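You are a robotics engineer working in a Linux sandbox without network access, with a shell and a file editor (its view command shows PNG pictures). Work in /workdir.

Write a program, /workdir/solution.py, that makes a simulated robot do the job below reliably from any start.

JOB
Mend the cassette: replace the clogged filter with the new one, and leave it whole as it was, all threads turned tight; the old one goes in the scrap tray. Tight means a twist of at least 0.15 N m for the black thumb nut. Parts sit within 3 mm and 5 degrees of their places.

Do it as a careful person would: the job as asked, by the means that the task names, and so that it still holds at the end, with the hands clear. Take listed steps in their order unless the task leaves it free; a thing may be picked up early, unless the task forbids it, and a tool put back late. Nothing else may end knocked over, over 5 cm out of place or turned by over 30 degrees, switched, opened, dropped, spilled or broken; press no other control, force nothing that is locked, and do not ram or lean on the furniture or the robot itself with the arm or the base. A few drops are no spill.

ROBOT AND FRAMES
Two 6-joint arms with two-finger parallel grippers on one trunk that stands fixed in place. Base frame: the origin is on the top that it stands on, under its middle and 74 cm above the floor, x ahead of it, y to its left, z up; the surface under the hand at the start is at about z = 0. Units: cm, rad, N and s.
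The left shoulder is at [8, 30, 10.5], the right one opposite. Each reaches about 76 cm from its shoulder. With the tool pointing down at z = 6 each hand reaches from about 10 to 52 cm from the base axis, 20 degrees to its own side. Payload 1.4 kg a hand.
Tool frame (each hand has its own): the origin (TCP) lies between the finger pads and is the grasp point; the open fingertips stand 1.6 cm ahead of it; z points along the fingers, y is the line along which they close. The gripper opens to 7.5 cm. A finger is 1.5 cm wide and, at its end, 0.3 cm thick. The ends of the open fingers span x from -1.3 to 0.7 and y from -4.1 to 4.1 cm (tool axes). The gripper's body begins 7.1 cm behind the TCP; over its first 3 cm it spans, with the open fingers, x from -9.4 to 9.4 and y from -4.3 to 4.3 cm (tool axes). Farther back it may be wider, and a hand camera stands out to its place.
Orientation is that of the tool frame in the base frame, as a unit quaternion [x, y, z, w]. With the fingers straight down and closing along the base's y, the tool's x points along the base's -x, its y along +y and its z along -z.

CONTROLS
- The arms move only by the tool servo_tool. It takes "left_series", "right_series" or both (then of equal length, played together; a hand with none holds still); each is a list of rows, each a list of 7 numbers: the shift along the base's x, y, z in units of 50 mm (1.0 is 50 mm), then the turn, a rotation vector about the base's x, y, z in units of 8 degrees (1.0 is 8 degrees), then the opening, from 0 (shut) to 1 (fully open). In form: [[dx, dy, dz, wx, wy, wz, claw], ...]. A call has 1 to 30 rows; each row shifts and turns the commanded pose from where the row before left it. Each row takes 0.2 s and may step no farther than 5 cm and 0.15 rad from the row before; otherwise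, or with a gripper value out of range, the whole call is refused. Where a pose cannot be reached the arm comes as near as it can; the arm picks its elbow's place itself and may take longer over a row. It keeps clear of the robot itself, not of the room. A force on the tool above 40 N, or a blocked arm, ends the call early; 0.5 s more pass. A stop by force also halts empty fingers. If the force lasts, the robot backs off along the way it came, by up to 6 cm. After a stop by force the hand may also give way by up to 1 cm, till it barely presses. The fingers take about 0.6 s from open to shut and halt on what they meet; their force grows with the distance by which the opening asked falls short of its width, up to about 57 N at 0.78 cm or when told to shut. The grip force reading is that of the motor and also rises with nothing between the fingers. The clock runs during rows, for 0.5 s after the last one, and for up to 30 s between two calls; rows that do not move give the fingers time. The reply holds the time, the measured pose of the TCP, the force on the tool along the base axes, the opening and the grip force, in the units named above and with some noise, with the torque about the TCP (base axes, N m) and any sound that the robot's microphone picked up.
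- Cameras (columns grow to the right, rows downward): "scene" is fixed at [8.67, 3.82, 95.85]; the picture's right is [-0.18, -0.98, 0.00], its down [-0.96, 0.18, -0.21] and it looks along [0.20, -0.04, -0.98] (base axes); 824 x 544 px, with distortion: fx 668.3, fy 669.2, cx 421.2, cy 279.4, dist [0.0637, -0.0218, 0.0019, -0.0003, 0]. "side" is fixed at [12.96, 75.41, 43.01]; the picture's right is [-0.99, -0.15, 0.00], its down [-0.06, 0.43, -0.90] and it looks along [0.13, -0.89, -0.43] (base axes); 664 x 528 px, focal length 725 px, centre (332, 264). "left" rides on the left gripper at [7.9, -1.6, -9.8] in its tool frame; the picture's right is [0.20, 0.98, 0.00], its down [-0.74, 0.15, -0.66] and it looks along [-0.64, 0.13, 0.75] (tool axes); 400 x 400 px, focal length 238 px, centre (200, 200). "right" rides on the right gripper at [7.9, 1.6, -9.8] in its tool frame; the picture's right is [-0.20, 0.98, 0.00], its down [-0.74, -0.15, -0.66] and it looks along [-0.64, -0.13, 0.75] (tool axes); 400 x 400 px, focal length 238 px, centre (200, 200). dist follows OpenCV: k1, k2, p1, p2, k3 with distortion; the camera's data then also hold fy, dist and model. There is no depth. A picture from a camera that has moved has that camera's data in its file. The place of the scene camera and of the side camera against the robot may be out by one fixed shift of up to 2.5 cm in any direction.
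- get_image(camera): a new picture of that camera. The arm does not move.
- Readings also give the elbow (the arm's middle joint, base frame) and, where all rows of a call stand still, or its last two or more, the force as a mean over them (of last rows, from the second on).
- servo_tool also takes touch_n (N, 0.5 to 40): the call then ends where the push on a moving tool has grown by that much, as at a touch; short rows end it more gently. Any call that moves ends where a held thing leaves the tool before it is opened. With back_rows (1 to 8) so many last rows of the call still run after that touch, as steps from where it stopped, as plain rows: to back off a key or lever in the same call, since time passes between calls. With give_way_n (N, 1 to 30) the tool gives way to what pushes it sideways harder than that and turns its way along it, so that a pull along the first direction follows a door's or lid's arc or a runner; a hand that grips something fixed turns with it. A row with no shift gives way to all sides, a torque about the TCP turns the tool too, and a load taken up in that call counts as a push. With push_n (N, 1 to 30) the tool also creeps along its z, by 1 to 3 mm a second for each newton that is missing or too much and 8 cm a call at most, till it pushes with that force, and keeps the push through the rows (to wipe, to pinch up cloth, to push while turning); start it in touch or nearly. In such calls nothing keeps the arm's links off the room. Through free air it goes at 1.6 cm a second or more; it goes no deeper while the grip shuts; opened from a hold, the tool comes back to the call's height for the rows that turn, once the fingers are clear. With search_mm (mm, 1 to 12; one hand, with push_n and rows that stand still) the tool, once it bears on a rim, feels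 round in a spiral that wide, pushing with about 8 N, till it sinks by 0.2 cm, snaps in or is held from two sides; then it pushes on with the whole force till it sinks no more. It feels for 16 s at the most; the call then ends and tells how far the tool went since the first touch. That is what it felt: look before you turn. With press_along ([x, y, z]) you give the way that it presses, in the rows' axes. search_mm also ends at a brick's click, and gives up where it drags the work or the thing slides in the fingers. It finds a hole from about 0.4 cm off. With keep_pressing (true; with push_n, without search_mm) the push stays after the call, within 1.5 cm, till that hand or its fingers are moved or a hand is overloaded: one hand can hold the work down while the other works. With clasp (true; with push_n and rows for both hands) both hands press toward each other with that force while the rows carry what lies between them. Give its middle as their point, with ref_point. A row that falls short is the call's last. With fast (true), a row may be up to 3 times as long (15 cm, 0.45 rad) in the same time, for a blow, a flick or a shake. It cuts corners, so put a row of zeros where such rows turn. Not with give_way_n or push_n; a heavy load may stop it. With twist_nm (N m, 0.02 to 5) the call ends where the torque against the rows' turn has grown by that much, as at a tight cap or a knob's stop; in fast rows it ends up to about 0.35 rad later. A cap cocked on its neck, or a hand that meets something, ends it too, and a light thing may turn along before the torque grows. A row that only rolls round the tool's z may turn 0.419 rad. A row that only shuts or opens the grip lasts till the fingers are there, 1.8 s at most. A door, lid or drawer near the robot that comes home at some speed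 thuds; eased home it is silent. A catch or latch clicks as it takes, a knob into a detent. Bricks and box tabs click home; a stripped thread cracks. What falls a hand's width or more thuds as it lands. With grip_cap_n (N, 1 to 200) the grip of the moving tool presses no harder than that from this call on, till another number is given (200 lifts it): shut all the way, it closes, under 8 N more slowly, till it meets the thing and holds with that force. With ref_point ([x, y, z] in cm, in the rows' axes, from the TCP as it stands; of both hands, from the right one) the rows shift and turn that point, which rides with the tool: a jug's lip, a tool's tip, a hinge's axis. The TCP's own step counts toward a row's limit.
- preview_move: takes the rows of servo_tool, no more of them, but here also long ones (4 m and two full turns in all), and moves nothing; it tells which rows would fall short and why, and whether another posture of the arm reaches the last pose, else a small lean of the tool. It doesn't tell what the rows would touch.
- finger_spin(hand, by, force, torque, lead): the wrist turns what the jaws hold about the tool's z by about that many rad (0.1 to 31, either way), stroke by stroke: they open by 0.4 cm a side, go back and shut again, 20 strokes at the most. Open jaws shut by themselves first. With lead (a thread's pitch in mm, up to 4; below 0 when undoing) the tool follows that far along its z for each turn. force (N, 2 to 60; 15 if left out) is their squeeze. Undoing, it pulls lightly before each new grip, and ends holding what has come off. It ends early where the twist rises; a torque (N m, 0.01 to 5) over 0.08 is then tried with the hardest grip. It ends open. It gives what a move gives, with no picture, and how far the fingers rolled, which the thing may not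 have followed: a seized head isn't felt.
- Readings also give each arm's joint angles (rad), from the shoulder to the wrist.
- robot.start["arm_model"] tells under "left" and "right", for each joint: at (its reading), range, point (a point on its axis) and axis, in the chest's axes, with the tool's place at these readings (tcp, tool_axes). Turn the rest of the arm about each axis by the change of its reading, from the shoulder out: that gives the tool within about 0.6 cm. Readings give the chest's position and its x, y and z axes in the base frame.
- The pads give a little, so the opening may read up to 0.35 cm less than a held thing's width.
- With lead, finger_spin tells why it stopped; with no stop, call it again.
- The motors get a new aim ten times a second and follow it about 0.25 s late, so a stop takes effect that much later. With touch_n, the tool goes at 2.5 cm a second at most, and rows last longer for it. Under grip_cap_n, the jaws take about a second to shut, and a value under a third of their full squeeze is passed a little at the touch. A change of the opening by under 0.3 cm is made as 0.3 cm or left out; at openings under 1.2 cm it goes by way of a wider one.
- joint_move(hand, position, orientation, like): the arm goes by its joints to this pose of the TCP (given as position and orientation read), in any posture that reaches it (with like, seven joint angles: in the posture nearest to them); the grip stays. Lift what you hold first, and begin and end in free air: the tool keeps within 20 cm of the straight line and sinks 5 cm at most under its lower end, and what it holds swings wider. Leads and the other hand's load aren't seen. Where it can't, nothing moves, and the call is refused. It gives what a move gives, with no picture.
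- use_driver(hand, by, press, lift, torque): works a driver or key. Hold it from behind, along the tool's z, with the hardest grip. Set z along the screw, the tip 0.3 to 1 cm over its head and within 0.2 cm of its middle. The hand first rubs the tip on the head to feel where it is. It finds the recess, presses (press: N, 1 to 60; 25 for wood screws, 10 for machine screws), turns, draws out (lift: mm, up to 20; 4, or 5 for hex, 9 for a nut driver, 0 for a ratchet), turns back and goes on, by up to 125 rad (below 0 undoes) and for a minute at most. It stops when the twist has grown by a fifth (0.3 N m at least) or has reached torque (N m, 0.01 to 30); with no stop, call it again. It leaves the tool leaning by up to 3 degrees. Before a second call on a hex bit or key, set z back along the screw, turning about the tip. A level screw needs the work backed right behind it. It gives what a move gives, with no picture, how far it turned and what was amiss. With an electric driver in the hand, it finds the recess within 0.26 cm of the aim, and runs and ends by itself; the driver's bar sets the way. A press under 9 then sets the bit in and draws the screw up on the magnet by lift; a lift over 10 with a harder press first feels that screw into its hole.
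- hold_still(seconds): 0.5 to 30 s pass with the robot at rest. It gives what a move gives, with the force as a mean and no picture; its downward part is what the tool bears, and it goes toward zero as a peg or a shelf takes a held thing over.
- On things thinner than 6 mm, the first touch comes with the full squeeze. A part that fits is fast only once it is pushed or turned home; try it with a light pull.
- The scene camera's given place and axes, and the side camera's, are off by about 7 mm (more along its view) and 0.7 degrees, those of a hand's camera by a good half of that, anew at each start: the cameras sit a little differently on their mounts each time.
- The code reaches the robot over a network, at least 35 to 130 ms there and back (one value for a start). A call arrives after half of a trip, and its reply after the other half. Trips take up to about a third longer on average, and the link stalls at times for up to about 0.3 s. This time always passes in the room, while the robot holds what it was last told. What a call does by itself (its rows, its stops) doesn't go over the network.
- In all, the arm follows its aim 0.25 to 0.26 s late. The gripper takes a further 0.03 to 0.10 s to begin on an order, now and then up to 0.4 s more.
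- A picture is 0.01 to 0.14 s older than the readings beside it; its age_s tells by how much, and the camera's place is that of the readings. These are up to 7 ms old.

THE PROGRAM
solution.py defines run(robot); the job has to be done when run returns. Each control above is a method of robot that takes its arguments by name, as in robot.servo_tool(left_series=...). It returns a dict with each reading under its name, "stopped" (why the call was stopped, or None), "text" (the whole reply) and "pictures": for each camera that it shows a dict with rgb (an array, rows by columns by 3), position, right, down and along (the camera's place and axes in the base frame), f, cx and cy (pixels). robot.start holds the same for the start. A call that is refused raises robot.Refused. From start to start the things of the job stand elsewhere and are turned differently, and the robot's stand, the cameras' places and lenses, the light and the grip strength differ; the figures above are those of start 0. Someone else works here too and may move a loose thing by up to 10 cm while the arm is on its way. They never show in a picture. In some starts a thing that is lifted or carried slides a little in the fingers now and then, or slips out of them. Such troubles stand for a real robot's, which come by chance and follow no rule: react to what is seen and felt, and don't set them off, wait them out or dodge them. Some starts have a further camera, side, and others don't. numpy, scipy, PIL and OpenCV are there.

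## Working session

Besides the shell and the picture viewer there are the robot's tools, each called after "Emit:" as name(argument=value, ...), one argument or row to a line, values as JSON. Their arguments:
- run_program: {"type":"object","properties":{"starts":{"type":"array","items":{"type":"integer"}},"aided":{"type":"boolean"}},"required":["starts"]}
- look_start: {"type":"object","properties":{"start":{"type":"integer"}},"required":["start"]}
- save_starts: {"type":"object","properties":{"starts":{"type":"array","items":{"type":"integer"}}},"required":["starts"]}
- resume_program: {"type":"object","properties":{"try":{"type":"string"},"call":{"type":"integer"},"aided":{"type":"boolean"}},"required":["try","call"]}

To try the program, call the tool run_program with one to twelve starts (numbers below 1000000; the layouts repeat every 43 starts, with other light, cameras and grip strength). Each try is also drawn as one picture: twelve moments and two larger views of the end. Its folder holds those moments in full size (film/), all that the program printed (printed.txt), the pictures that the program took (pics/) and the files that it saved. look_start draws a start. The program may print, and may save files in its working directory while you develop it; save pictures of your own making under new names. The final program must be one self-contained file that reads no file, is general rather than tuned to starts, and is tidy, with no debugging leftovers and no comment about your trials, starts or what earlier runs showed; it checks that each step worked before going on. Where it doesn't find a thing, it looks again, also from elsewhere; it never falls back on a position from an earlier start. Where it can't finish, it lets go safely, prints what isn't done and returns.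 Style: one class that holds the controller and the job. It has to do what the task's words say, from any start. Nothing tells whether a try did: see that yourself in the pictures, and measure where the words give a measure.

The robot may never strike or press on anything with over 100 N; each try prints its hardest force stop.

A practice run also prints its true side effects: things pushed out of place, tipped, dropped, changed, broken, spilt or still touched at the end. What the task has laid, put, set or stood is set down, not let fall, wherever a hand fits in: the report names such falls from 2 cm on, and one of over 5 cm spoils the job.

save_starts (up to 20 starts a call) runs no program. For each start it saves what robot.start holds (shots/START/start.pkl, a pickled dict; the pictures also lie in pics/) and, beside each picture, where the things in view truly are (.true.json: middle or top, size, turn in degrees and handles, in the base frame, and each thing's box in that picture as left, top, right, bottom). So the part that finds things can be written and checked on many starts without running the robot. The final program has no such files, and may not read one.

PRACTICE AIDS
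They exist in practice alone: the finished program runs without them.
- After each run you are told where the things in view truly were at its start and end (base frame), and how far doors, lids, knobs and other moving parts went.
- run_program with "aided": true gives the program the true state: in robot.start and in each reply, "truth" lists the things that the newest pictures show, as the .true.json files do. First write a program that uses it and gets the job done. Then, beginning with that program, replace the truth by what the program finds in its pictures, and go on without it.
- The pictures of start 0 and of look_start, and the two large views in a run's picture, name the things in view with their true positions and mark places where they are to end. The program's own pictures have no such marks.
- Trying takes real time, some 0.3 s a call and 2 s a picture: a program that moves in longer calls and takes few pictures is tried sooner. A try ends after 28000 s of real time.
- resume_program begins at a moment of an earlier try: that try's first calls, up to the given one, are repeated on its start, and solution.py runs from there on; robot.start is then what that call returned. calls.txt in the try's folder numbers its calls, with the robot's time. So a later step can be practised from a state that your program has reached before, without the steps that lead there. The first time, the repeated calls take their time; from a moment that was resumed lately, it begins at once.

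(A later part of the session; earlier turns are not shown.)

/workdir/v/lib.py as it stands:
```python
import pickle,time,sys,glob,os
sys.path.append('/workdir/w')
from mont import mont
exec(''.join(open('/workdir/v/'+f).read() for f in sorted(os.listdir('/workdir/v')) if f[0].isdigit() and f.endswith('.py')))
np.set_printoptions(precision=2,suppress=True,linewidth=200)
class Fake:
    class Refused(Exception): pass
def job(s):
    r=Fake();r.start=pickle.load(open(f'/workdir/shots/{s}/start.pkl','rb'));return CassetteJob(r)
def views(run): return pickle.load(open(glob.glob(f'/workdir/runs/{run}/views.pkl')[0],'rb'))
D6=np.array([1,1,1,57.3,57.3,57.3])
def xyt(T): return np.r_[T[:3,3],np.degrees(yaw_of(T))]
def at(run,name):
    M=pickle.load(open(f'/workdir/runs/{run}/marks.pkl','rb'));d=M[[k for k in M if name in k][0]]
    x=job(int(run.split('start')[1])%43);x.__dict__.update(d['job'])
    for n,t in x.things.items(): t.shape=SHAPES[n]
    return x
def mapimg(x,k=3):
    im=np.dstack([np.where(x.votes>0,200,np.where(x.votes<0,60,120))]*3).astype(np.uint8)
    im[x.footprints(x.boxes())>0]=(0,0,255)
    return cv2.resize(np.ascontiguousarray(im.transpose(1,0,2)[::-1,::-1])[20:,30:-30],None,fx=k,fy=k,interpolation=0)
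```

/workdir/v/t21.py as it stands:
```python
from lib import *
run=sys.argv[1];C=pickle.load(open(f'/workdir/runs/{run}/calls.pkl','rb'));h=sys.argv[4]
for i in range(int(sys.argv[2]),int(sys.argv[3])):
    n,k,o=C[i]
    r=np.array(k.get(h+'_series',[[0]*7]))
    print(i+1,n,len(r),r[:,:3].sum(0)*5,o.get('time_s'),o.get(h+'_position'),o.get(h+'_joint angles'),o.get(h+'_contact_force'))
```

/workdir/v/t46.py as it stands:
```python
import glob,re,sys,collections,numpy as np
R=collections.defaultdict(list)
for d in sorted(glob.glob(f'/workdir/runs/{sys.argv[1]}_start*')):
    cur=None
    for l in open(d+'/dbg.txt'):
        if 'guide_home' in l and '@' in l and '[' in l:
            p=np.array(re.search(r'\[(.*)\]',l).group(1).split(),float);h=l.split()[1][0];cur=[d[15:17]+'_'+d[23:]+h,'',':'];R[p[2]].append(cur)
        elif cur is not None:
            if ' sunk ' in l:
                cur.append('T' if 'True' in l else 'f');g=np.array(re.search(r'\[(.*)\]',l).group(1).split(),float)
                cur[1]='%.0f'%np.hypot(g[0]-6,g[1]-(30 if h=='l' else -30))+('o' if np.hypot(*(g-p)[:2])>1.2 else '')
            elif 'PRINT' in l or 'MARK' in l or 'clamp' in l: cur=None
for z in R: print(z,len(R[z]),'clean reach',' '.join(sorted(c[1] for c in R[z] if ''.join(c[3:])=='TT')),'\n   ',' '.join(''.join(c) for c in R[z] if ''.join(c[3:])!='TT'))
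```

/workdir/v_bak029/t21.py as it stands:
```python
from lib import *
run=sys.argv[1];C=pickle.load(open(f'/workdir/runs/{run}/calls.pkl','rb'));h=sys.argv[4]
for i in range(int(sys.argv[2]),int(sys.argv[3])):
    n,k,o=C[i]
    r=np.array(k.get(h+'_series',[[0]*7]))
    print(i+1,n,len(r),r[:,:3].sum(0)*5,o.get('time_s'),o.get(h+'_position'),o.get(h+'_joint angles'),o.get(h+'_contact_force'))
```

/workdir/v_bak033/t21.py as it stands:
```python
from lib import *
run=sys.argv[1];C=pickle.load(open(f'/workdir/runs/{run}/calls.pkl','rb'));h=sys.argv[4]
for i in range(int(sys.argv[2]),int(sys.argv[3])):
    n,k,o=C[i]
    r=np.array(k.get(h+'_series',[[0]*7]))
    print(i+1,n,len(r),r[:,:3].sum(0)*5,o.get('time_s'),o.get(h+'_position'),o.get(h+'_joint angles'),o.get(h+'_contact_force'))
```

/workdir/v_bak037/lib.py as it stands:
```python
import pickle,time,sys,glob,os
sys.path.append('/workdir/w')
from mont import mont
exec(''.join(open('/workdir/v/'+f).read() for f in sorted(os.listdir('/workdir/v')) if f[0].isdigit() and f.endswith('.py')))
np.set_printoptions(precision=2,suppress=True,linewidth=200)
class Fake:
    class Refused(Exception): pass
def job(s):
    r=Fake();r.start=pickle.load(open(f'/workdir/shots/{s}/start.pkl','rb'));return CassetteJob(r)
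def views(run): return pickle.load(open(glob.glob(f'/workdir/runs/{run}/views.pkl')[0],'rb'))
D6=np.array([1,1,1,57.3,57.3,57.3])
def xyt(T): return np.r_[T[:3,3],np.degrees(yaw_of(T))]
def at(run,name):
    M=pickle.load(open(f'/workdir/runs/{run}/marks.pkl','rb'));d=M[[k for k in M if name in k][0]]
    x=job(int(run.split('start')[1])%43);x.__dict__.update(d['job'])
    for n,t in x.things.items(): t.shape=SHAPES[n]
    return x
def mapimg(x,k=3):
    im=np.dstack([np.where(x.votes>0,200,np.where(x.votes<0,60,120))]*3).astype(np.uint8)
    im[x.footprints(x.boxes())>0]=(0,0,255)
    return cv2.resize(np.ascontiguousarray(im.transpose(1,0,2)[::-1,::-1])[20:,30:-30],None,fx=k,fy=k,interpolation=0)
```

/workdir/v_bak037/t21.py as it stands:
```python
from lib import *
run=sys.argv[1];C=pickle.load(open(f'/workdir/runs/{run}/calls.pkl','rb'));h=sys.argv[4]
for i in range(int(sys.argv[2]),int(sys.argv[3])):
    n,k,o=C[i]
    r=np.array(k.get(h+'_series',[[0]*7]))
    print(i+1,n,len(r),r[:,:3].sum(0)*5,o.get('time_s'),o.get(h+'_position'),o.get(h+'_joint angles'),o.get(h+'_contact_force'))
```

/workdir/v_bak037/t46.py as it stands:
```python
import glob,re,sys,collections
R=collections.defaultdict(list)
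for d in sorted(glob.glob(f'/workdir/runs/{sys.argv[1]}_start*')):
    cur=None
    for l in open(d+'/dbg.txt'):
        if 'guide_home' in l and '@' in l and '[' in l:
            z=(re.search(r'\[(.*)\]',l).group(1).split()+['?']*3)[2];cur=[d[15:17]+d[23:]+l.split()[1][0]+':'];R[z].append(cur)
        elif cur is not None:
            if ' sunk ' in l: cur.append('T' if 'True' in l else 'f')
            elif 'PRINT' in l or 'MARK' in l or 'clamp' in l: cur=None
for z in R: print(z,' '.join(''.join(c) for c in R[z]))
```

View /workdir/v/a.png

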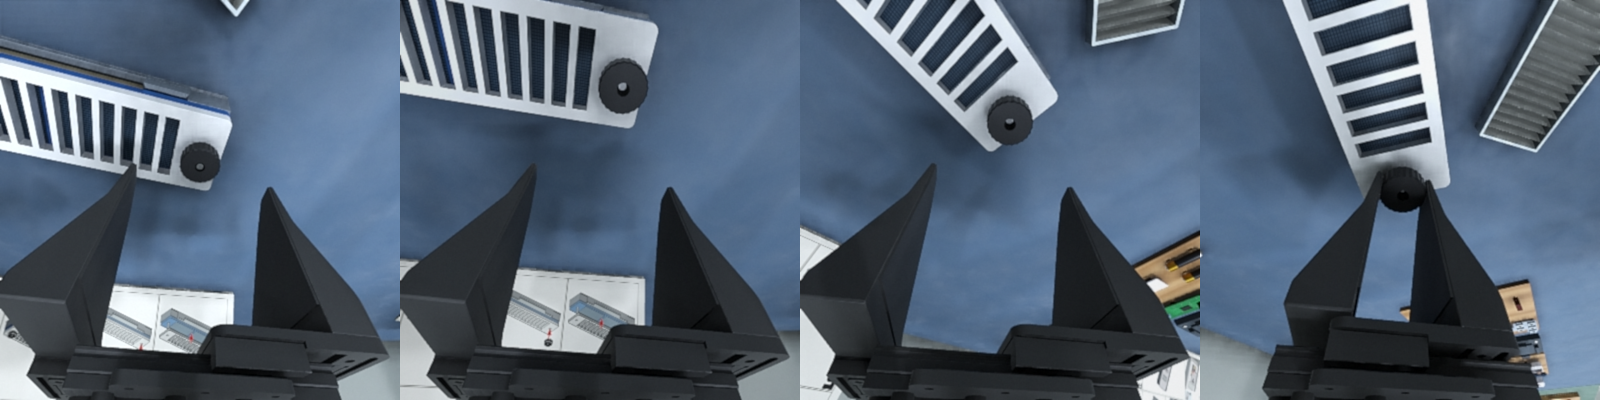

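```bash
cd /workdir/v; for b in 037 038; do for d in ../runs/${b}_start*; do echo -n "$(basename $d): "; grep stroke_range $d/dbg.txt | sed 's/.*range //; s/ -> //' | tr '\n' ' '; echo; done; done
```

```text
037_start17: left[-0.1   1.99] right[-2.2   2.12] left[-0.1   1.99] right[-2.16  0.49] 
037_start20: left[-0.17  2.06] right[-2.04  2.14] left[-0.04  2.05] right[-2.1   2.08] 
037_start21: left[-2.05  2.13] right[-1.98  2.06] left[-2.04  2.14] right[-2.08  2.1 ] 
037_start22: left[-2.01  2.03] right[-2.11  2.07] left[-2.01  2.03] right[-2.07  2.11] 
037_start24: left[-2.06  1.98] right[-1.97  2.07] left[-2.07  1.97] right[-2.08  2.1 ] 
037_start25: left[-2.04  2.13] right[-1.97  2.07] left[-2.14  2.04] right[-2.07  2.11] 
037_start28: left[-2.04  2.14] right[-2.07  2.11] left[-2.05  2.13] right[-2.03  2.01] 
037_start29: left[-2.07  2.11] right[-2.    2.04] left[-2.03  2.15] right[-2.    2.04] 
037_start30: left[-2.14  2.04] right[-2.04  2.14] left[-2.01  2.03] right[-2.13  2.18] 
037_start31: left[-2.1   2.07] right[-1.94  2.1 ] left[-2.11  2.07] right[-2.03  2.15] 
037_start32: left[-2.    2.04] right[-2.18  2.14] left[-2.11  2.07] right[-2.1   2.08] 
037_start34: left[-2.03  2.15] right[-2.    2.04] left[-2.03  2.15] right[-2.    2.04] 
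038_start50: left[-1.95  2.09] right[-1.99  2.05] left[-1.94  2.1 ] right[-2.1   2.08] 
038_start61: left[-2.04  2.14] right[-2.11  2.06] left[-2.01  2.03] right[-2.07  1.97] 
038_start66: left[-2.22  1.96] right[-2.07  0.72] left[-2.14  2.04] right[-2.17  0.61] 
038_start69: left[-2.03  2.01] right[-2.04  2.14] left[-2.03  2.01] right[-2.04  2.14] 
038_start70: left[-1.97  2.07] right[-2.12  2.06] left[-2.01  2.17] right[-2.11  2.07] 
038_start78: left[-2.07  2.11] right[-2.18  2.  ] left[-2.07  2.11] right[-2.14  2.04] 
038_start79: left[-2.    2.03] right[-2.11  2.07] left[-2.01  2.03] right[-2.08  2.1 ] 
038_start81: left[-0.75  2.17] right[-2.08  2.1 ] left[-0.76  2.17] right[-2.03  2.01] 
038_start82: left[-2.05  2.13] right[-2.16  2.02] left[-2.05  2.13] right[-2.11  2.07] 
038_start83: left[-2.01  2.17] right[-2.11  2.06] left[-2.    2.17] right[-2.07  2.11] 
038_start84: left[-0.61  2.03] 
038_start85: left[-2.13  2.05] right[-2.15  1.33] left[-2.12  2.06] right[-2.12  2.06] 
```

```bash
cd /workdir/v; awk '/MARK take off the screen/{f=1} f' ../runs/038_start69/dbg.txt | grep -v "learn\|recognise\|torque grew" | cut -c1-170 | head -120
```

```text
MARK take off the screen call 320 t 638.40 cpu 23.51 02:17:05
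discard clogged filter @ 320 638.40
  find tray @ 320 638.40
   locate right tray 1 @ 320 638.40
 in_tray clogged filter -> False
 take clogged filter .. @ 322 642.30
  grasp right [  33.03    3.87    3.1  -109.74] 5 20 @ 325 647.00
   settle right [  33.03    3.87    4.6  -109.74] 0.20 -> 0.16
   descend right [  33.03    3.87    3.1  -109.74] 0.40 -> 0.01
   settle right [  33.03    3.87    3.1  -109.74] 0.15 -> 0.10
    grasp 57 [-0.01 -0.04 -0.    0.11 -0.01  0.01]
 locate right tray @ 338 671.70
 take clogged filter .. @ 338 671.70
 set_down right [ 13.66  -2.33   0.4  -81.18] @ 338 671.70
    grasp 58 [ 0.    0.01  0.    0.07 -0.11 -0.01]
  settle right [ 13.7   -2.33   5.2  -81.18] 0.25 -> 0.13
  descend right [ 13.7   -2.33   2.25 -81.18] 0.40 -> 0.11
  find tray @ 348 690.30
   locate right tray 1 @ 348 690.30
  find clogged filter @ 350 693.50
   locate right clogged filter 2 @ 350 693.50
 in_tray clogged filter -> True
    truth [('casse', 35.0, 4.1, 2.8, -109.0, 0), ('dust ', 29.1, -29.6, 0.4, -50.0, 0), ('grill', 39.0, -13.8, 0.4, -110.0, 0), ('black', 36.6, 27.3, 0.7, 139.0, 0), ('bl
MARK put the clogged filter in the scrap tray call 354 t 702.50 cpu 26.38 02:18:24
build_in new filter @ 354 702.50
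 take new filter .. @ 354 702.50
  grasp left [25.06 15.64  2.   90.16] 5 20 @ 358 712.00
   settle left [25.06 15.64  3.5  90.16] 0.20 -> 0.16
   descend left [25.06 15.64  2.   90.16] 0.40 -> 0.05
   settle left [25.06 15.64  2.   90.16] 0.15 -> 0.11
    grasp 63 [ 0.01  0.03 -0.04 -0.01 -0.04 -0.16]
 locate left frame 2 @ 367 727.40
    grasp 64 [-0.02  0.01  0.01 -0.02  0.14 -0.13]
 guide_home left [32.99  3.77  1.1  70.19] 1.60 @ 369 730.90
    grasp 65 [ 0.01 -0.   -0.01 -0.01 -0.08  0.06]
  settle left [33.01  3.76  5.1  70.43] 0.08 -> 0.13
  descend left [33.01  3.76  4.25 70.43] -> 0.08
     grasp 66 [-0.03 -0.01 -0.02  0.24  0.61  0.15]
  sunk left [33.01  3.76  4.25 70.43] 0.25 -> True
  descend left [33.    3.77  3.06 70.28] -> 0.23
     grasp 67 [ 0.01 -0.    0.01 -0.12 -0.03 -0.03]
  sunk left [33.    3.77  3.06 70.28] 0.50 -> True
    truth [('casse', 34.9, 4.0, 2.8, -109.0, 0), ('dust ', 29.1, -29.6, 0.4, -50.0, 0), ('grill', 39.0, -13.8, 0.4, -110.0, 0), ('black', 36.6, 27.3, 0.7, 139.0, 0), ('bl
MARK put in the new filter call 386 t 763.20 cpu 27.69 02:19:46
build_in screen @ 386 763.20
 take screen .. @ 386 763.20
  grasp right [ 22.74 -25.2    1.68 -50.15] 5.60 20 @ 390 775.70
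   settle right [ 22.74 -25.2    3.17 -50.15] 0.20 -> 0.12
   descend right [ 22.74 -25.2    1.98 -50.15] 0.40 -> 0.01
   settle right [ 22.74 -25.2    1.98 -50.15] 0.15 -> 0.04
   descend right [ 22.74 -25.2    1.3  -50.15] -> 0.44
    grasp 69 [ 0.08  0.11 -0.07 -0.1   0.35  1.05]
 locate right new filter 2 @ 400 793.80
    grasp 70 [ 0.01 -0.   -0.02  0.19 -0.13  0.04]
    grasp 71 [ 0.    0.    0.01 -0.06 -0.06 -0.04]
    grasp 72 [ 0.01 -0.   -0.01 -0.05  0.11 -0.02]
    grasp 73 [-0.   -0.   -0.01 -0.15  0.05  0.03]
 guide_home right [  33.06    3.63    2.7  -109.63] 2.90 @ 412 826.70
    grasp 74 [-0.02 -0.01 -0.12  0.44  0.96 -0.12]
  settle right [  35.26    9.74    7.7  -110.63] 0.08 -> 0.32
  descend right [  35.26    9.74    6.85 -110.63] -> 0.50
     grasp 75 [-0.01 -0.02  0.09  0.35 -0.36 -0.14]
  sunk right [  35.26    9.74    6.85 -110.63] 0.25 -> False
  stir right [  35.26    9.74    6.85 -110.63] 0.25 @ 423 848.20
      grasp 76 [ 0.01 -0.01  0.06  0.06 -0.36 -0.14]
   sunk right [  35.26    9.74    6.85 -110.63] 0.25 -> False
      grasp 77 [ 0.01 -0.01  0.03 -0.08 -0.02 -0.09]
   sunk right [  35.26    9.74    6.85 -110.63] 0.25 -> False
      grasp 78 [-0.   -0.01  0.11 -0.    0.21 -0.12]
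   sunk right [  35.26    9.74    6.85 -110.63] 0.25 -> False
PRINT Trying again: the right hand did not arrive (it lags behind).
build_in screen @ 430 870.70
 take screen .. @ 430 870.70
 locate right new filter 2 @ 430 870.70
   !! 431 871.60 {'stopped': 'stopped in row 2 (right hand): the force on the tool passed its limit at 40 N (the readings are from after the stop); the commanded pose is 
PRINT Trying again: the right hand did not arrive (stopped in row 2 (right hand): the force on the tool passed its limit at 40 N (the readings are from after the stop); t
build_in screen @ 431 871.60
 take screen .. @ 431 871.60
 locate right new filter 2 @ 431 871.60
    grasp 79 [ 0.04 -0.02  0.67 -1.07 -4.89 -0.08]
    grasp 80 [-0.    0.    0.   -0.31 -0.03  0.03]
    grasp 81 [-0.01 -0.01 -0.01  0.03  0.05 -0.04]
 guide_home right [  33.03    3.53    2.7  -109.59] 2.90 @ 439 888.40
    grasp 82 [ 0.01 -0.   -0.   -0.01  0.03 -0.02]
PRINT Trying again: something is in the way of the right hand.
build_in screen @ 444 898.60
 take screen .. @ 444 898.60
 locate right new filter 2 @ 444 898.60
    grasp 83 [ 0.    0.   -0.    0.14  0.02  0.08]
    grasp 84 [ 0.    0.    0.01 -0.2  -0.03 -0.02]
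    grasp 85 [-0.   -0.   -0.01  0.    0.11  0.06]
 guide_home right [  33.03    3.51    2.7  -109.6 ] 2.90 @ 453 915.90
    grasp 86 [-0.   -0.   -0.    0.11 -0.02 -0.17]
  settle right [  35.19    9.56    7.36 -109.66] 0.08 -> 0.06
  descend right [  35.19    9.56    6.51 -109.66] -> 0.27
     grasp 87 [-0.   -0.    0.04  0.16 -0.29  0.03]
  sunk right [  35.19    9.56    6.51 -109.66] 0.25 -> False
  stir right [  35.19    9.56    6.51 -109.66] 0.25 @ 464 936.90
      grasp 88 [-0.   -0.01  0.04  0.05 -0.26 -0.03]
   sunk right [  35.19    9.56    6.51 -109.66] 0.25 -> False
      grasp 89 [ 0.01 -0.01  0.02 -0.03 -0.11 -0.11]
   sunk right [  35.19    9.56    6.51 -109.66] 0.25 -> False
      grasp 90 [-0.   -0.01  0.07  0.1  -0.43 -0.09]
   sunk right [  35.19    9.56    6.51 -109.66] 0.25 -> False
  park screen @ 471 959.90
   parking_place screen .. .. 2.40 .. -> [ 28.   -31.     0.   166.31]
   take screen .. .. @ 471 959.90
     grasp 91 [-0.01  0.    0.   -0.05 -0.07  0.01]
   set_down right [ 28.   -31.     0.   166.31] @ 473 965.60
      grasp 92 [ 0.02 -0.    0.02 -0.16 -0.01  0.03]
    settle right [ 34.22 -32.54   4.57 166.39] 0.25 -> 0.15
    descend right [ 34.22 -32.54   1.22 166.39] 0.40 -> 0.43
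PRINT Trying again: the screen did not go home.
build_in screen @ 482 986.00
 take screen .. @ 482 986.00
  grasp right [ 25.85 -30.53   1.55 166.24] 5.60 20 @ 485 989.20
   settle right [ 25.85 -30.53   3.05 166.24] 0.20 -> 0.13
   descend right [ 25.85 -30.53   1.85 166.24] 0.40 -> 0.04
   settle right [ 25.85 -30.53   1.85 166.24] 0.15 -> 0.11
   descend right [ 25.85 -30.53   1.3  166.24] -> 0.26
```

```bash
cd /workdir/v; python3 t21.py 038_start69 412 434 right | cut -c1-170;  awk '/the screen did not go home/{f=1} f' ../runs/038_start69/dbg.txt | grep -v "learn\|recognise\|torque grew\|  grasp [0-9]" | cut -c1-150 | sed -n 8,110p
```

```text
413 servo_tool 3 [-1.14  0.49  0.29] 828.2 [36.43, -9.04, 9.1] [0.691, 0.361, 0.0, 1.522, 1.154, 1.538, -1.045] [4.9, 3.7, 0.8]
414 servo_tool 15 [-0.32 20.96  0.  ] 831.8 [36.27, 11.84, 10.04] [0.934, 0.922, 0.0, 0.585, 1.274, 1.473, -0.251] [-1.0, -3.4, -2.0]
415 get_image 1 [0 0 0] None None None None
416 servo_tool 8 [ 0.32 -0.14 -0.57] 834.3 [36.23, 11.93, 8.91] [0.935, 0.962, 0.0, 0.55, 1.292, 1.471, -0.25] [-6.4, -8.4, -4.2]
417 servo_tool 8 [-0.17 -0.11  0.03] 836.5 [36.33, 11.97, 9.09] [0.935, 0.958, 0.0, 0.55, 1.288, 1.477, -0.246] [9.6, 12.3, 4.3]
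418 servo_tool 8 [-0.25 -0.13 -0.12] 838.8 [35.79, 11.6, 8.73] [0.937, 0.955, 0.0, 0.569, 1.3, 1.468, -0.246] [7.7, 10.4, 5.3]
419 servo_tool 8 [0.18 0.15 0.18] 841.0 [35.89, 11.64, 8.55] [0.937, 0.958, 0.0, 0.569, 1.297, 1.471, -0.248] [7.8, 10.3, 6.5]
420 servo_tool 8 [0.1  0.13 0.31] 843.2 [35.98, 11.87, 8.94] [0.939, 0.946, 0.0, 0.581, 1.279, 1.473, -0.243] [9.4, 10.8, 3.2]
421 servo_tool 8 [ 0.03 -0.07  0.01] 845.4 [35.96, 11.62, 8.67] [0.935, 0.939, 0.0, 0.602, 1.274, 1.475, -0.244] [-5.0, -5.2, -3.2]
422 servo_tool 11 [ 0.05  0.21 -0.57] 848.2 [36.08, 12.02, 8.67] [0.937, 0.929, 0.0, 0.623, 1.243, 1.47, -0.25] [4.4, 7.4, 3.7]
423 get_image 1 [0 0 0] None None None None
424 servo_tool 30 [-0. -0. -0.] 855.1 [36.14, 12.06, 9.12] [0.937, 0.932, 0.0, 0.602, 1.255, 1.47, -0.248] [4.9, 6.3, 3.3]
425 get_image 1 [0 0 0] None None None None
426 servo_tool 30 [-0.    0.   -0.01] 862.2 [36.06, 11.97, 8.94] [0.937, 0.932, 0.0, 0.609, 1.257, 1.466, -0.251] [7.0, 10.9, 4.8]
427 get_image 1 [0 0 0] None None None None
428 servo_tool 30 [-0. -0.  0.] 869.1 [36.04, 11.92, 8.94] [0.935, 0.929, 0.0, 0.613, 1.255, 1.466, -0.248] [-8.3, -9.8, -4.1]
429 get_image 1 [0 0 0] None None None None
430 servo_tool 4 [-0.12 -0.01  1.38] 870.7 [37.94, 14.72, 12.37] [0.939, 0.967, 0.0, 0.438, 1.225, 1.47, -0.244] [-10.1, -13.2, -6.8]
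431 servo_tool 5 [-0.33  2.91  3.25] 871.6 [38.2, 14.96, 10.12] [0.939, 1.005, 0.0, 0.452, 1.203, 1.471, -0.244] [9.2, 10.8, 2.5]
432 servo_tool 4 [-2.61  0.03  0.72] 873.3 [35.19, 14.62, 10.87] [0.979, 0.857, 0.0, 0.695, 1.124, 1.48, -0.206] [10.7, 16.0, 5.8]
433 servo_tool 15 [ -0.34 -15.89  -1.27] 877.0 [35.12, -0.6, 10.47] [0.726, 0.609, 0.0, 1.1, 1.316, 1.552, 0.559] [6.6, 5.0, 1.2]
434 get_image 1 [0 0 0] None None None None
   descend right [ 25.85 -30.53   1.3  166.24] -> 0.26
 locate right new filter 2 @ 496 1009.60
 guide_home right [  33.09    3.39    2.7  -110.43] 2.90 @ 498 1013.90
  settle right [  32.31    1.19    7.78 -110.37] 0.08 -> 0.05
  descend right [  32.31    1.19    6.93 -110.37] -> 0.05
  sunk right [  32.31    1.19    6.93 -110.37] 0.25 -> True
  descend right [  32.31    1.19    4.44 -110.4 ] -> 0.13
  sunk right [  32.31    1.19    4.44 -110.4 ] 0.50 -> True
    truth [('casse', 35.0, 3.5, 2.8, -110.0, 0), ('dust ', 35.0, 3.5, 3.1, -110.0, 0), ('grill', 39.0, -13.8, 0.4, -110.0, 0), ('black', 36.6, 27.3, 0
MARK put in the screen call 511 t 1037.90 cpu 37.08 02:26:13
build_in grille @ 511 1037.90
 take grille .. @ 511 1037.90
  grasp right [  36.27  -16.15    1.55 -110.3 ] 5.60 20 @ 514 1042.20
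   settle right [  36.27  -16.15    3.05 -110.3 ] 0.20 -> 0.15
   descend right [  36.27  -16.15    1.85 -110.3 ] 0.40 -> 0.14
   settle right [  36.27  -16.15    1.85 -110.3 ] 0.15 -> 0.08
   descend right [  36.27  -16.15    1.3  -110.3 ] -> 0.21
 locate right screen 2 @ 524 1060.50
 guide_home right [  33.15    3.41    3.5  -109.74] 2.10 @ 530 1074.00
  settle right [  32.37    1.21    7.58 -109.83] 0.08 -> 0.15
  descend right [  32.37    1.21    6.73 -109.83] -> 0.06
  sunk right [  32.37    1.21    6.73 -109.83] 0.25 -> True
  descend right [  32.36    1.17    5.2  -109.73] -> 0.02
  sunk right [  32.36    1.17    5.2  -109.73] 0.50 -> True
    truth [('casse', 35.0, 3.5, 2.8, -110.0, 0), ('dust ', 35.0, 3.5, 3.1, -110.0, 0), ('grill', 35.0, 3.6, 3.9, -110.0, 0), ('black', 36.6, 27.3, 0.7
MARK put in the grille call 546 t 1104.70 cpu 39.17 02:27:28
screw_on left @ 546 1104.70
 start_nut left @ 546 1104.70
  take left nut .. .. @ 546 1104.70
   grasp left [ 35.02  26.96   1.55 161.05] 2.60 20 @ 550 1113.50
    settle left [ 35.02  26.96   3.05 161.05] 0.20 -> 0.12
    descend left [ 35.02  26.96   1.85 161.05] 0.40 -> 0.04
    settle left [ 35.02  26.96   1.85 161.05] 0.15 -> 0.09
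    descend left [ 35.02  26.96   1.3  161.05] -> 0.24
  locate left grille 2 @ 561 1134.20
  feel_nut left [ 36.58  12.68   0.   -18.08] @ 567 1144.40
   settle left [ 36.78  13.15   7.95 161.92] 0.12 -> 0.10
   descend left [ 36.78  13.15   6.55 161.92] -> 0.55
  guide_home left [ 36.6   12.66   4.92 -18.08] 0.68 @ 572 1152.80
   settle left [ 36.68  12.65   7.45 161.92] 0.08 -> 0.10
   descend left [ 36.68  12.65   6.6  161.92] -> 0.01
   sunk left [ 36.68  12.65   6.6  161.92] 0.25 -> True
   descend left [ 36.68  12.65   6.32 161.92] -> 0.14
   sunk left [ 36.68  12.65   6.32 161.92] 0.50 -> True
 clamp right @ 589 1182.30
  grasp right [ 29.63  -5.91   6.15 133.87] 0.60 10 @ 593 1192.70
   settle right [ 29.63  -5.91   7.65 133.87] 0.20 -> 0.08
   descend right [ 29.63  -5.91   6.15 133.87] 0.40 -> 0.08
   settle right [ 29.63  -5.91   6.15 133.87] 0.15 -> 0.11
 grasp left [ 36.78  12.77   6.75 162.21] 2.60 30 @ 603 1212.80
  settle left [ 36.78  12.77   8.25 162.21] 0.20 -> 0.15
  descend left [ 36.78  12.77   6.75 162.21] 0.40 -> -0.01
  settle left [ 36.78  12.77   6.75 162.21] 0.15 -> 0.06
 stroke_range left -> [-2.03  2.01]
  3.12 t 1317.70 [37.06 13.02  6.21] tilt [-0.04  0.25] head -144.6 F [-0.3 -1.4  0.9] T [-0.08 -0.02  0.12] gap 2.35 26.10
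 tighten left -2.03 @ 650 1332.00
   0.02 t 1336.50 [37.07 12.6   6.33] tilt [ 0.56 -0.32] head -33.7 F [ 9.5 -4.2  2.5] T [0.01 0.17 0.29] gap 2.41 54.90
   -0.08 t 1337.30 [37.12 12.6   6.33] tilt [ 0.55 -0.33] head -39.4 F [ 5.3 -3.9  1.8] T [0.09 0.   0.12] gap 2.33 54.50
   -0.15 t 1338.10 [37.09 12.58  6.27] tilt [ 0.71 -0.39] head -43.6 F [ 5.7 -3.4  2.7] T [0.01 0.05 0.28] gap 2.31 55.10
   -0.21 t 1338.90 [37.11 12.63  6.27] tilt [ 0.51 -0.48] head -47.1 F [ 4.5 -2.2  0.4] T [-0.04 -0.09  0.38] gap 2.31 55.10
   -0.27 t 1339.80 [37.09 12.63  6.28] tilt [ 0.71 -0.53] head -50.5 F [ 2.4 -0.6  0.7] T [0.   0.01 0.43] gap 2.31 55.80
   -0.33 t 1340.60 [37.14 12.59  6.26] tilt [ 0.63 -0.56] head -53.8 F [ 4.6 -2.3  0.9] T [-0.02  0.1   0.41] gap 2.31 54.80
   -0.38 t 1341.40 [37.27 12.54  6.27] tilt [ 0.83 -0.79] head -57.0 F [11.8 -6.   2.3] T [0.02 0.2  0.42] gap 2.31 54.60
   -0.44 t 1342.20 [37.24 12.56  6.26] tilt [ 0.92 -0.79] head -60.1 F [ 7.2 -3.9  3.1] T [-0.1   0.18  0.48] gap 2.31 54.90
   -0.49 t 1343.00 [37.22 12.56  6.27] tilt [ 1.01 -0.85] head -62.9 F [ 6.4 -3.2  2.5] T [-0.1   0.15  0.5 ] gap 2.31 54.90
    truth [('casse', 35.1, 3.7, 2.8, -113.0, 0), ('dust ', 35.2, 3.7, 3.1, -113.0, 0), ('grill', 35.2, 3.7, 3.9, -113.0, 0), ('black', 39.0, 12.9, 5.0
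MARK tighten the left nut call 670 t 1354.00 cpu 42.02 02:38:00
screw_on right @ 670 1354.00
 start_nut right @ 670 1354.00
  take right nut .. .. @ 670 1354.00
   grasp right [  27.11  -14.01    1.55 -142.38] 2.60 20 @ 674 1363.40
    settle right [  27.11  -14.01    3.05 -142.38] 0.20 -> 0.20
    descend right [  27.11  -14.01    1.85 -142.38] 0.40 -> 0.00
    settle right [  27.11  -14.01    1.85 -142.38] 0.15 -> 0.11
    descend right [  27.11  -14.01    1.3  -142.38] -> 0.34
  locate right grille 2 @ 684 1381.70
  feel_nut right [ 29.31  -5.61   0.   -82.47] @ 691 1398.80
   settle right [ 29.55  -5.19   7.95 157.53] 0.12 -> 0.07
   descend right [ 29.55  -5.19   6.55 157.53] -> 0.55
  guide_home right [ 29.32  -5.6    4.92 -82.47] 0.68 @ 699 1414.30
   settle right [ 29.39  -5.67   7.46 157.53] 0.08 -> 0.03
   descend right [ 29.39  -5.67   6.61 157.53] -> 0.52
   sunk right [ 29.39  -5.67   6.61 157.53] 0.25 -> False
   stir right [ 29.39  -5.67   6.61 157.53] 0.25 @ 708 1430.20
    sunk right [ 29.39  -5.67   6.61 157.53] 0.25 -> False
    sunk right [ 29.39  -5.67   6.61 157.53] 0.25 -> False
    sunk right [ 29.39  -5.67   6.61 157.53] 0.25 -> False
   park right nut @ 715 1452.30
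    parking_place grille -> [  28.     19.      0.   -113.14]
    parking_place grille -> [  37.    -14.      0.   -113.14]
    parking_place right nut .. .. 1.20 .. -> [ 24.   -19.     0.   -82.43]
    take right nut .. .. @ 715 1452.30
    set_down right [ 24.   -19.     0.   -82.43] @ 717 1455.20
     settle right [ 24.07 -19.06   4.72 157.57] 0.25 -> 0.07
     descend right [ 24.07 -19.06   1.37 157.57] 0.40 -> 0.30
PRINT Trying again: the right nut did not go home.
screw_on right @ 726 1470.40
 start_nut right @ 726 1470.40
  take right nut .. .. @ 726 1470.40
   grasp right [  24.01  -19.04    1.55 -142.55] 2.60 20 @ 729 1475.20
    settle right [  24.01  -19.04    3.05 -142.55] 0.20 -> 0.11
    descend right [  24.01  -19.04    1.85 -142.55] 0.40 -> 0.01
    settle right [  24.01  -19.04    1.85 -142.55] 0.15 -> 0.10
```

```bash
cd /workdir/v; awk '/MARK tighten the left nut/{f=1} f' ../runs/038_start69/dbg.txt | grep -v "torque grew\|  grasp [0-9]\|settle\|parking" | cut -c1-150 | head -90; python3 t46.py '038_*' | tail -30
```

```text
MARK tighten the left nut call 670 t 1354.00 cpu 42.02 02:38:00
screw_on right @ 670 1354.00
 start_nut right @ 670 1354.00
  take right nut .. .. @ 670 1354.00
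      learn 117 shown 1.00 share 1.00 u 0 [ 0.03  0.05 -0.   -0.   -0.    0.  ]
   recognise view right nut -> 0.05
   grasp right [  27.11  -14.01    1.55 -142.38] 2.60 20 @ 674 1363.40
    descend right [  27.11  -14.01    1.85 -142.38] 0.40 -> 0.00
    descend right [  27.11  -14.01    1.3  -142.38] -> 0.34
  locate right grille 2 @ 684 1381.70
      learn 119 shown 0.81 share 0.98 u 5 [-0.2  -0.01 -0.   -0.11 -0.16 -2.24]
   recognise view grille -> 0.53
      learn 120 shown 0.93 share 0.98 u 6 [ 0.   -0.    0.14  0.24  0.27  0.09]
   recognise view grille -> 0.07
     learn 121 shown 0.56 share 1.00 u 6 [ 0.11 -0.04  0.    0.02 -0.   -0.04]
  recognise view grille -> 0.05
  feel_nut right [ 29.31  -5.61   0.   -82.47] @ 691 1398.80
   descend right [ 29.55  -5.19   6.55 157.53] -> 0.55
     learn 122 shown 0.56 share 1.00 u 3 [-0.01 -0.03 -0.06  0.07 -0.03  0.02]
  recognise view grille -> 0.01
  guide_home right [ 29.32  -5.6    4.92 -82.47] 0.68 @ 699 1414.30
   descend right [ 29.39  -5.67   6.61 157.53] -> 0.52
   sunk right [ 29.39  -5.67   6.61 157.53] 0.25 -> False
   stir right [ 29.39  -5.67   6.61 157.53] 0.25 @ 708 1430.20
    sunk right [ 29.39  -5.67   6.61 157.53] 0.25 -> False
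    sunk right [ 29.39  -5.67   6.61 157.53] 0.25 -> False
    sunk right [ 29.39  -5.67   6.61 157.53] 0.25 -> False
   park right nut @ 715 1452.30
    take right nut .. .. @ 715 1452.30
    set_down right [ 24.   -19.     0.   -82.43] @ 717 1455.20
     descend right [ 24.07 -19.06   1.37 157.57] 0.40 -> 0.30
PRINT Trying again: the right nut did not go home.
screw_on right @ 726 1470.40
 start_nut right @ 726 1470.40
  take right nut .. .. @ 726 1470.40
      learn 130 shown 1.00 share 1.00 u 0 [0.02 0.09 0.   0.01 0.   0.  ]
   recognise view right nut -> 0.08
   grasp right [  24.01  -19.04    1.55 -142.55] 2.60 20 @ 729 1475.20
    descend right [  24.01  -19.04    1.85 -142.55] 0.40 -> 0.01
    descend right [  24.01  -19.04    1.3  -142.55] -> 0.33
  locate right grille 2 @ 740 1495.70
      learn 132 shown 0.82 share 0.98 u 1 [-0.04 -0.    0.01 -0.15 -0.11 -0.06]
   recognise view grille -> 0.08
      learn 133 shown 0.95 share 0.98 u 2 [ 0.03  0.03  0.02  0.19  0.14 -0.03]
   recognise view grille -> 0.04
     learn 134 shown 0.55 share 1.00 u 3 [ 0.07  0.   -0.01  0.04  0.04  0.01]
  recognise view grille -> 0.03
  feel_nut right [  29.33   -5.59    0.   -142.47] @ 747 1513.80
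   descend right [ 29.58  -5.18   6.55 157.53] -> 0.58
     learn 135 shown 0.56 share 1.00 u 1 [-0.02 -0.   -0.01 -0.01  0.07 -0.04]
  recognise view grille -> 0.00
  guide_home right [  29.33   -5.58    4.92 -142.47] 0.68 @ 753 1524.30
   descend right [ 29.39  -5.64   6.63 157.53] -> 0.49
   sunk right [ 29.39  -5.64   6.63 157.53] 0.25 -> False
   stir right [ 29.39  -5.64   6.63 157.53] 0.25 @ 763 1542.00
    sunk right [ 29.39  -5.64   6.63 157.53] 0.25 -> False
    sunk right [ 29.39  -5.64   6.63 157.53] 0.25 -> False
    sunk right [ 29.39  -5.64   6.63 157.53] 0.25 -> False
   park right nut @ 770 1564.30
    take right nut .. .. @ 770 1564.30
    set_down right [  24.    -18.      0.   -142.38] @ 772 1567.30
     descend right [ 24.06 -18.06   1.39 157.62] 0.40 -> 0.28
PRINT Trying again: the right nut did not go home.
screw_on right @ 781 1582.60
 start_nut right @ 781 1582.60
  take right nut .. .. @ 781 1582.60
      learn 143 shown 1.00 share 1.00 u 0 [-0.07 -0.    0.   -0.01  0.    0.  ]
   recognise view right nut -> 0.06
   grasp right [  24.13  -17.93    1.55 -142.49] 2.60 20 @ 784 1587.80
    descend right [  24.13  -17.93    1.85 -142.49] 0.40 -> -0.11
    descend right [  24.13  -17.93    1.3  -142.49] -> 0.34
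  locate right grille 2 @ 794 1606.60
      learn 145 shown 0.80 share 0.98 u 0 [-0.02 -0.01  0.01 -0.05 -0.1  -0.02]
   recognise view grille -> 0.04
      learn 146 shown 0.81 share 0.98 u 3 [ 0.06  0.   -0.08  0.07 -0.08 -0.02]
   recognise view grille -> 0.02
     learn 147 shown 0.56 share 1.00 u 3 [0.06 0.01 0.03 0.13 0.07 0.06]
  recognise view grille -> 0.03
  feel_nut right [ 29.33  -5.58   0.   157.53] @ 801 1626.40
   descend right [ 29.54  -5.14   6.55 157.53] -> 0.58
     learn 148 shown 0.56 share 1.00 u 10 [-0.04 -0.08 -0.06  0.06 -0.05  0.09]
  recognise view grille -> 0.02
  guide_home right [ 29.33  -5.56   4.92 157.53] 0.68 @ 807 1636.90
   descend right [ 29.33  -5.57   6.64 157.53] -> 0.48
   sunk right [ 29.33  -5.57   6.64 157.53] 0.25 -> False
   stir right [ 29.33  -5.57   6.64 157.53] 0.25 @ 814 1648.20
    sunk right [ 29.33  -5.57   6.64 157.53] 0.25 -> True
   descend right [ 29.45  -5.64   6.36 157.53] -> 0.21
   sunk right [ 29.45  -5.64   6.36 157.53] 0.50 -> True
 clamp left @ 823 1665.80
```

```bash
cd /workdir/v; awk '/MARK put in the grille/{f=1} f' ../runs/038_start85/dbg.txt | grep -v "torque grew\|settle\|parking" | cut -c1-150 | head -70; grep -B12 -A3 "out of the right hand's reach" ../runs/038_start66/dbg.txt | cut -c1-150
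```

```text
MARK put in the grille call 467 t 919.10 cpu 35.58 02:22:53
screw_on left @ 467 919.10
 start_nut left @ 467 919.10
  take left nut .. .. @ 467 919.10
      learn 91 shown 1.00 share 1.00 u 0 [-0.14  0.09 -0.01  0.01  0.01  0.  ]
   recognise view left nut -> 0.15
   grasp left [ 17.81  13.01   1.55 114.53] 2.60 20 @ 470 923.40
    descend left [ 17.81  13.01   1.85 114.53] 0.40 -> 0.03
    descend left [ 17.81  13.01   1.3  114.53] -> 0.21
     grasp 92 [0.03 0.   0.   0.01 0.03 0.  ]
  locate left grille 2 @ 480 941.90
     grasp 93 [0. 0. 0. 0. 0. 0.]
      learn 93 shown 0.81 share 1.00 u 1 [-0.04 -0.06 -0.02 -0.16 -0.01 -0.13]
   recognise view grille -> 0.07
     grasp 94 [ 0.01  0.   -0.    0.01  0.02  0.  ]
      learn 94 shown 0.96 share 1.00 u 12 [ 0.    0.14 -0.   -0.03 -0.    0.14]
   recognise view grille -> 0.06
    grasp 95 [ 0.   -0.02 -0.    0.01 -0.01  0.  ]
     learn 95 shown 0.53 share 1.00 u 8 [-0.05  0.13 -0.11 -0.01  0.14  0.04]
  recognise view grille -> 0.08
  feel_nut left [ 19.68   5.01   0.   114.59] @ 486 951.40
   descend left [  19.49    5.42    6.55 -155.41] -> 0.52
    grasp 96 [-0.    0.   -0.    0.02 -0.01  0.  ]
     learn 96 shown 0.51 share 0.99 u 2 [-0.03 -0.01  0.01  0.08  0.04 -0.07]
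  recognise view grille -> 0.00
  guide_home left [ 19.68   5.01   4.92 114.59] 0.68 @ 492 961.70
     grasp 97 [-0.01  0.   -0.    0.01 -0.02  0.  ]
   descend left [  19.74    5.01    6.57 -155.41] -> 0.52
      grasp 98 [ 0.    0.   -0.    0.01 -0.01  0.  ]
   sunk left [  19.74    5.01    6.57 -155.41] 0.25 -> False
   stir left [  19.74    5.01    6.57 -155.41] 0.25 @ 502 979.30
       grasp 99 [-0.   -0.   -0.    0.01 -0.01  0.  ]
    sunk left [  19.74    5.01    6.57 -155.41] 0.25 -> False
       grasp 100 [ 0.    0.   -0.    0.01 -0.01  0.  ]
    sunk left [  19.74    5.01    6.57 -155.41] 0.25 -> False
       grasp 101 [ 0.   -0.   -0.    0.01 -0.01  0.  ]
    sunk left [  19.74    5.01    6.57 -155.41] 0.25 -> False
   park left nut @ 509 1001.20
    take left nut .. .. @ 509 1001.20
      grasp 102 [-0.   -0.   -0.    0.02 -0.01  0.  ]
    set_down left [ 16.    12.     0.   114.43] @ 511 1003.50
       grasp 103 [ 0.   -0.   -0.    0.02 -0.01  0.  ]
     descend left [  16.05   11.99    1.33 -155.57] 0.40 -> 0.21
PRINT Trying again: the left nut did not go home.
screw_on left @ 520 1018.30
 start_nut left @ 520 1018.30
  take left nut .. .. @ 520 1018.30
      learn 104 shown 1.00 share 1.00 u 0 [-0.17 -0.04 -0.    0.01  0.   -0.  ]
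   recognise view left nut -> 0.17
   grasp left [ 16.07  11.92   1.55 114.3 ] 2.60 20 @ 523 1024.50
    descend left [ 16.07  11.92   1.85 114.3 ] 0.40 -> -0.03
    descend left [ 16.07  11.92   1.3  114.3 ] -> 0.26
     grasp 105 [ 0.21 -0.03 -0.    0.04 -0.   -0.  ]
  locate left grille 2 @ 533 1042.60
     grasp 106 [ 0.01 -0.01 -0.   -0.   -0.01  0.  ]
      learn 106 shown 0.80 share 1.00 u 3 [ 0.13  0.    0.02 -0.09 -0.28  0.07]
   recognise view grille -> 0.08
     grasp 107 [ 0.    0.   -0.   -0.02 -0.    0.  ]
      learn 107 shown 0.95 share 1.00 u 4 [-0.05  0.02  0.03 -0.07 -0.04  0.11]
   recognise view grille -> 0.04
    grasp 108 [ 0.   -0.   -0.   -0.01 -0.01  0.  ]
     learn 108 shown 0.53 share 1.00 u 5 [-0.11  0.03 -0.05 -0.04  0.08 -0.01]
  recognise view grille -> 0.04
  feel_nut left [  19.71    4.99    0.   -155.39] @ 539 1052.70
   descend left [  19.71    5.5     6.55 -155.39] -> 0.51
    grasp 109 [ 0.   -0.   -0.   -0.01 -0.01  0.  ]
     learn 109 shown 0.51 share 0.99 u 3 [-0.04  0.   -0.06  0.04  0.12 -0.04]
  recognise view grille -> 0.01
  guide_home left [  19.71    4.99    4.92 -155.39] 0.68 @ 547 1067.40
     grasp 110 [ 0.   -0.01 -0.   -0.   -0.01  0.  ]
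    grasp 80 [ 0.07  0.01 -0.45  0.35 -4.57 -0.05]
     learn 80 shown 0.61 share 1.00 u 2 [ 0.12  0.07  0.07  0.07  0.08 -0.05]
  recognise view new filter -> 0.12
    grasp 81 [-0.01 -0.    0.03 -0.25 -0.03 -0.03]
  recognise view new filter -> None
    grasp 82 [ 0.01 -0.   -0.    0.09  0.2  -0.03]
     learn 82 shown 0.59 share 1.00 u 0 [ 0.    0.    0.04  0.03  0.09 -0.  ]
  recognise view new filter -> 7.84
    grasp 83 [ 0.    0.   -0.03 -0.08 -0.03 -0.01]
     learn 83 shown 0.66 share 1.00 u 0 [ 0.51  0.    0.06  0.02  0.11 -0.01]
  recognise view new filter -> 1.51
 guide_home right [ 17.07   1.64   2.7  -94.24] 2.90 @ 447 845.40
PRINT Trying again: a place is out of the right hand's reach.
build_in screen @ 447 845.40
 take screen .. @ 447 845.40
  park screen @ 447 845.40
```

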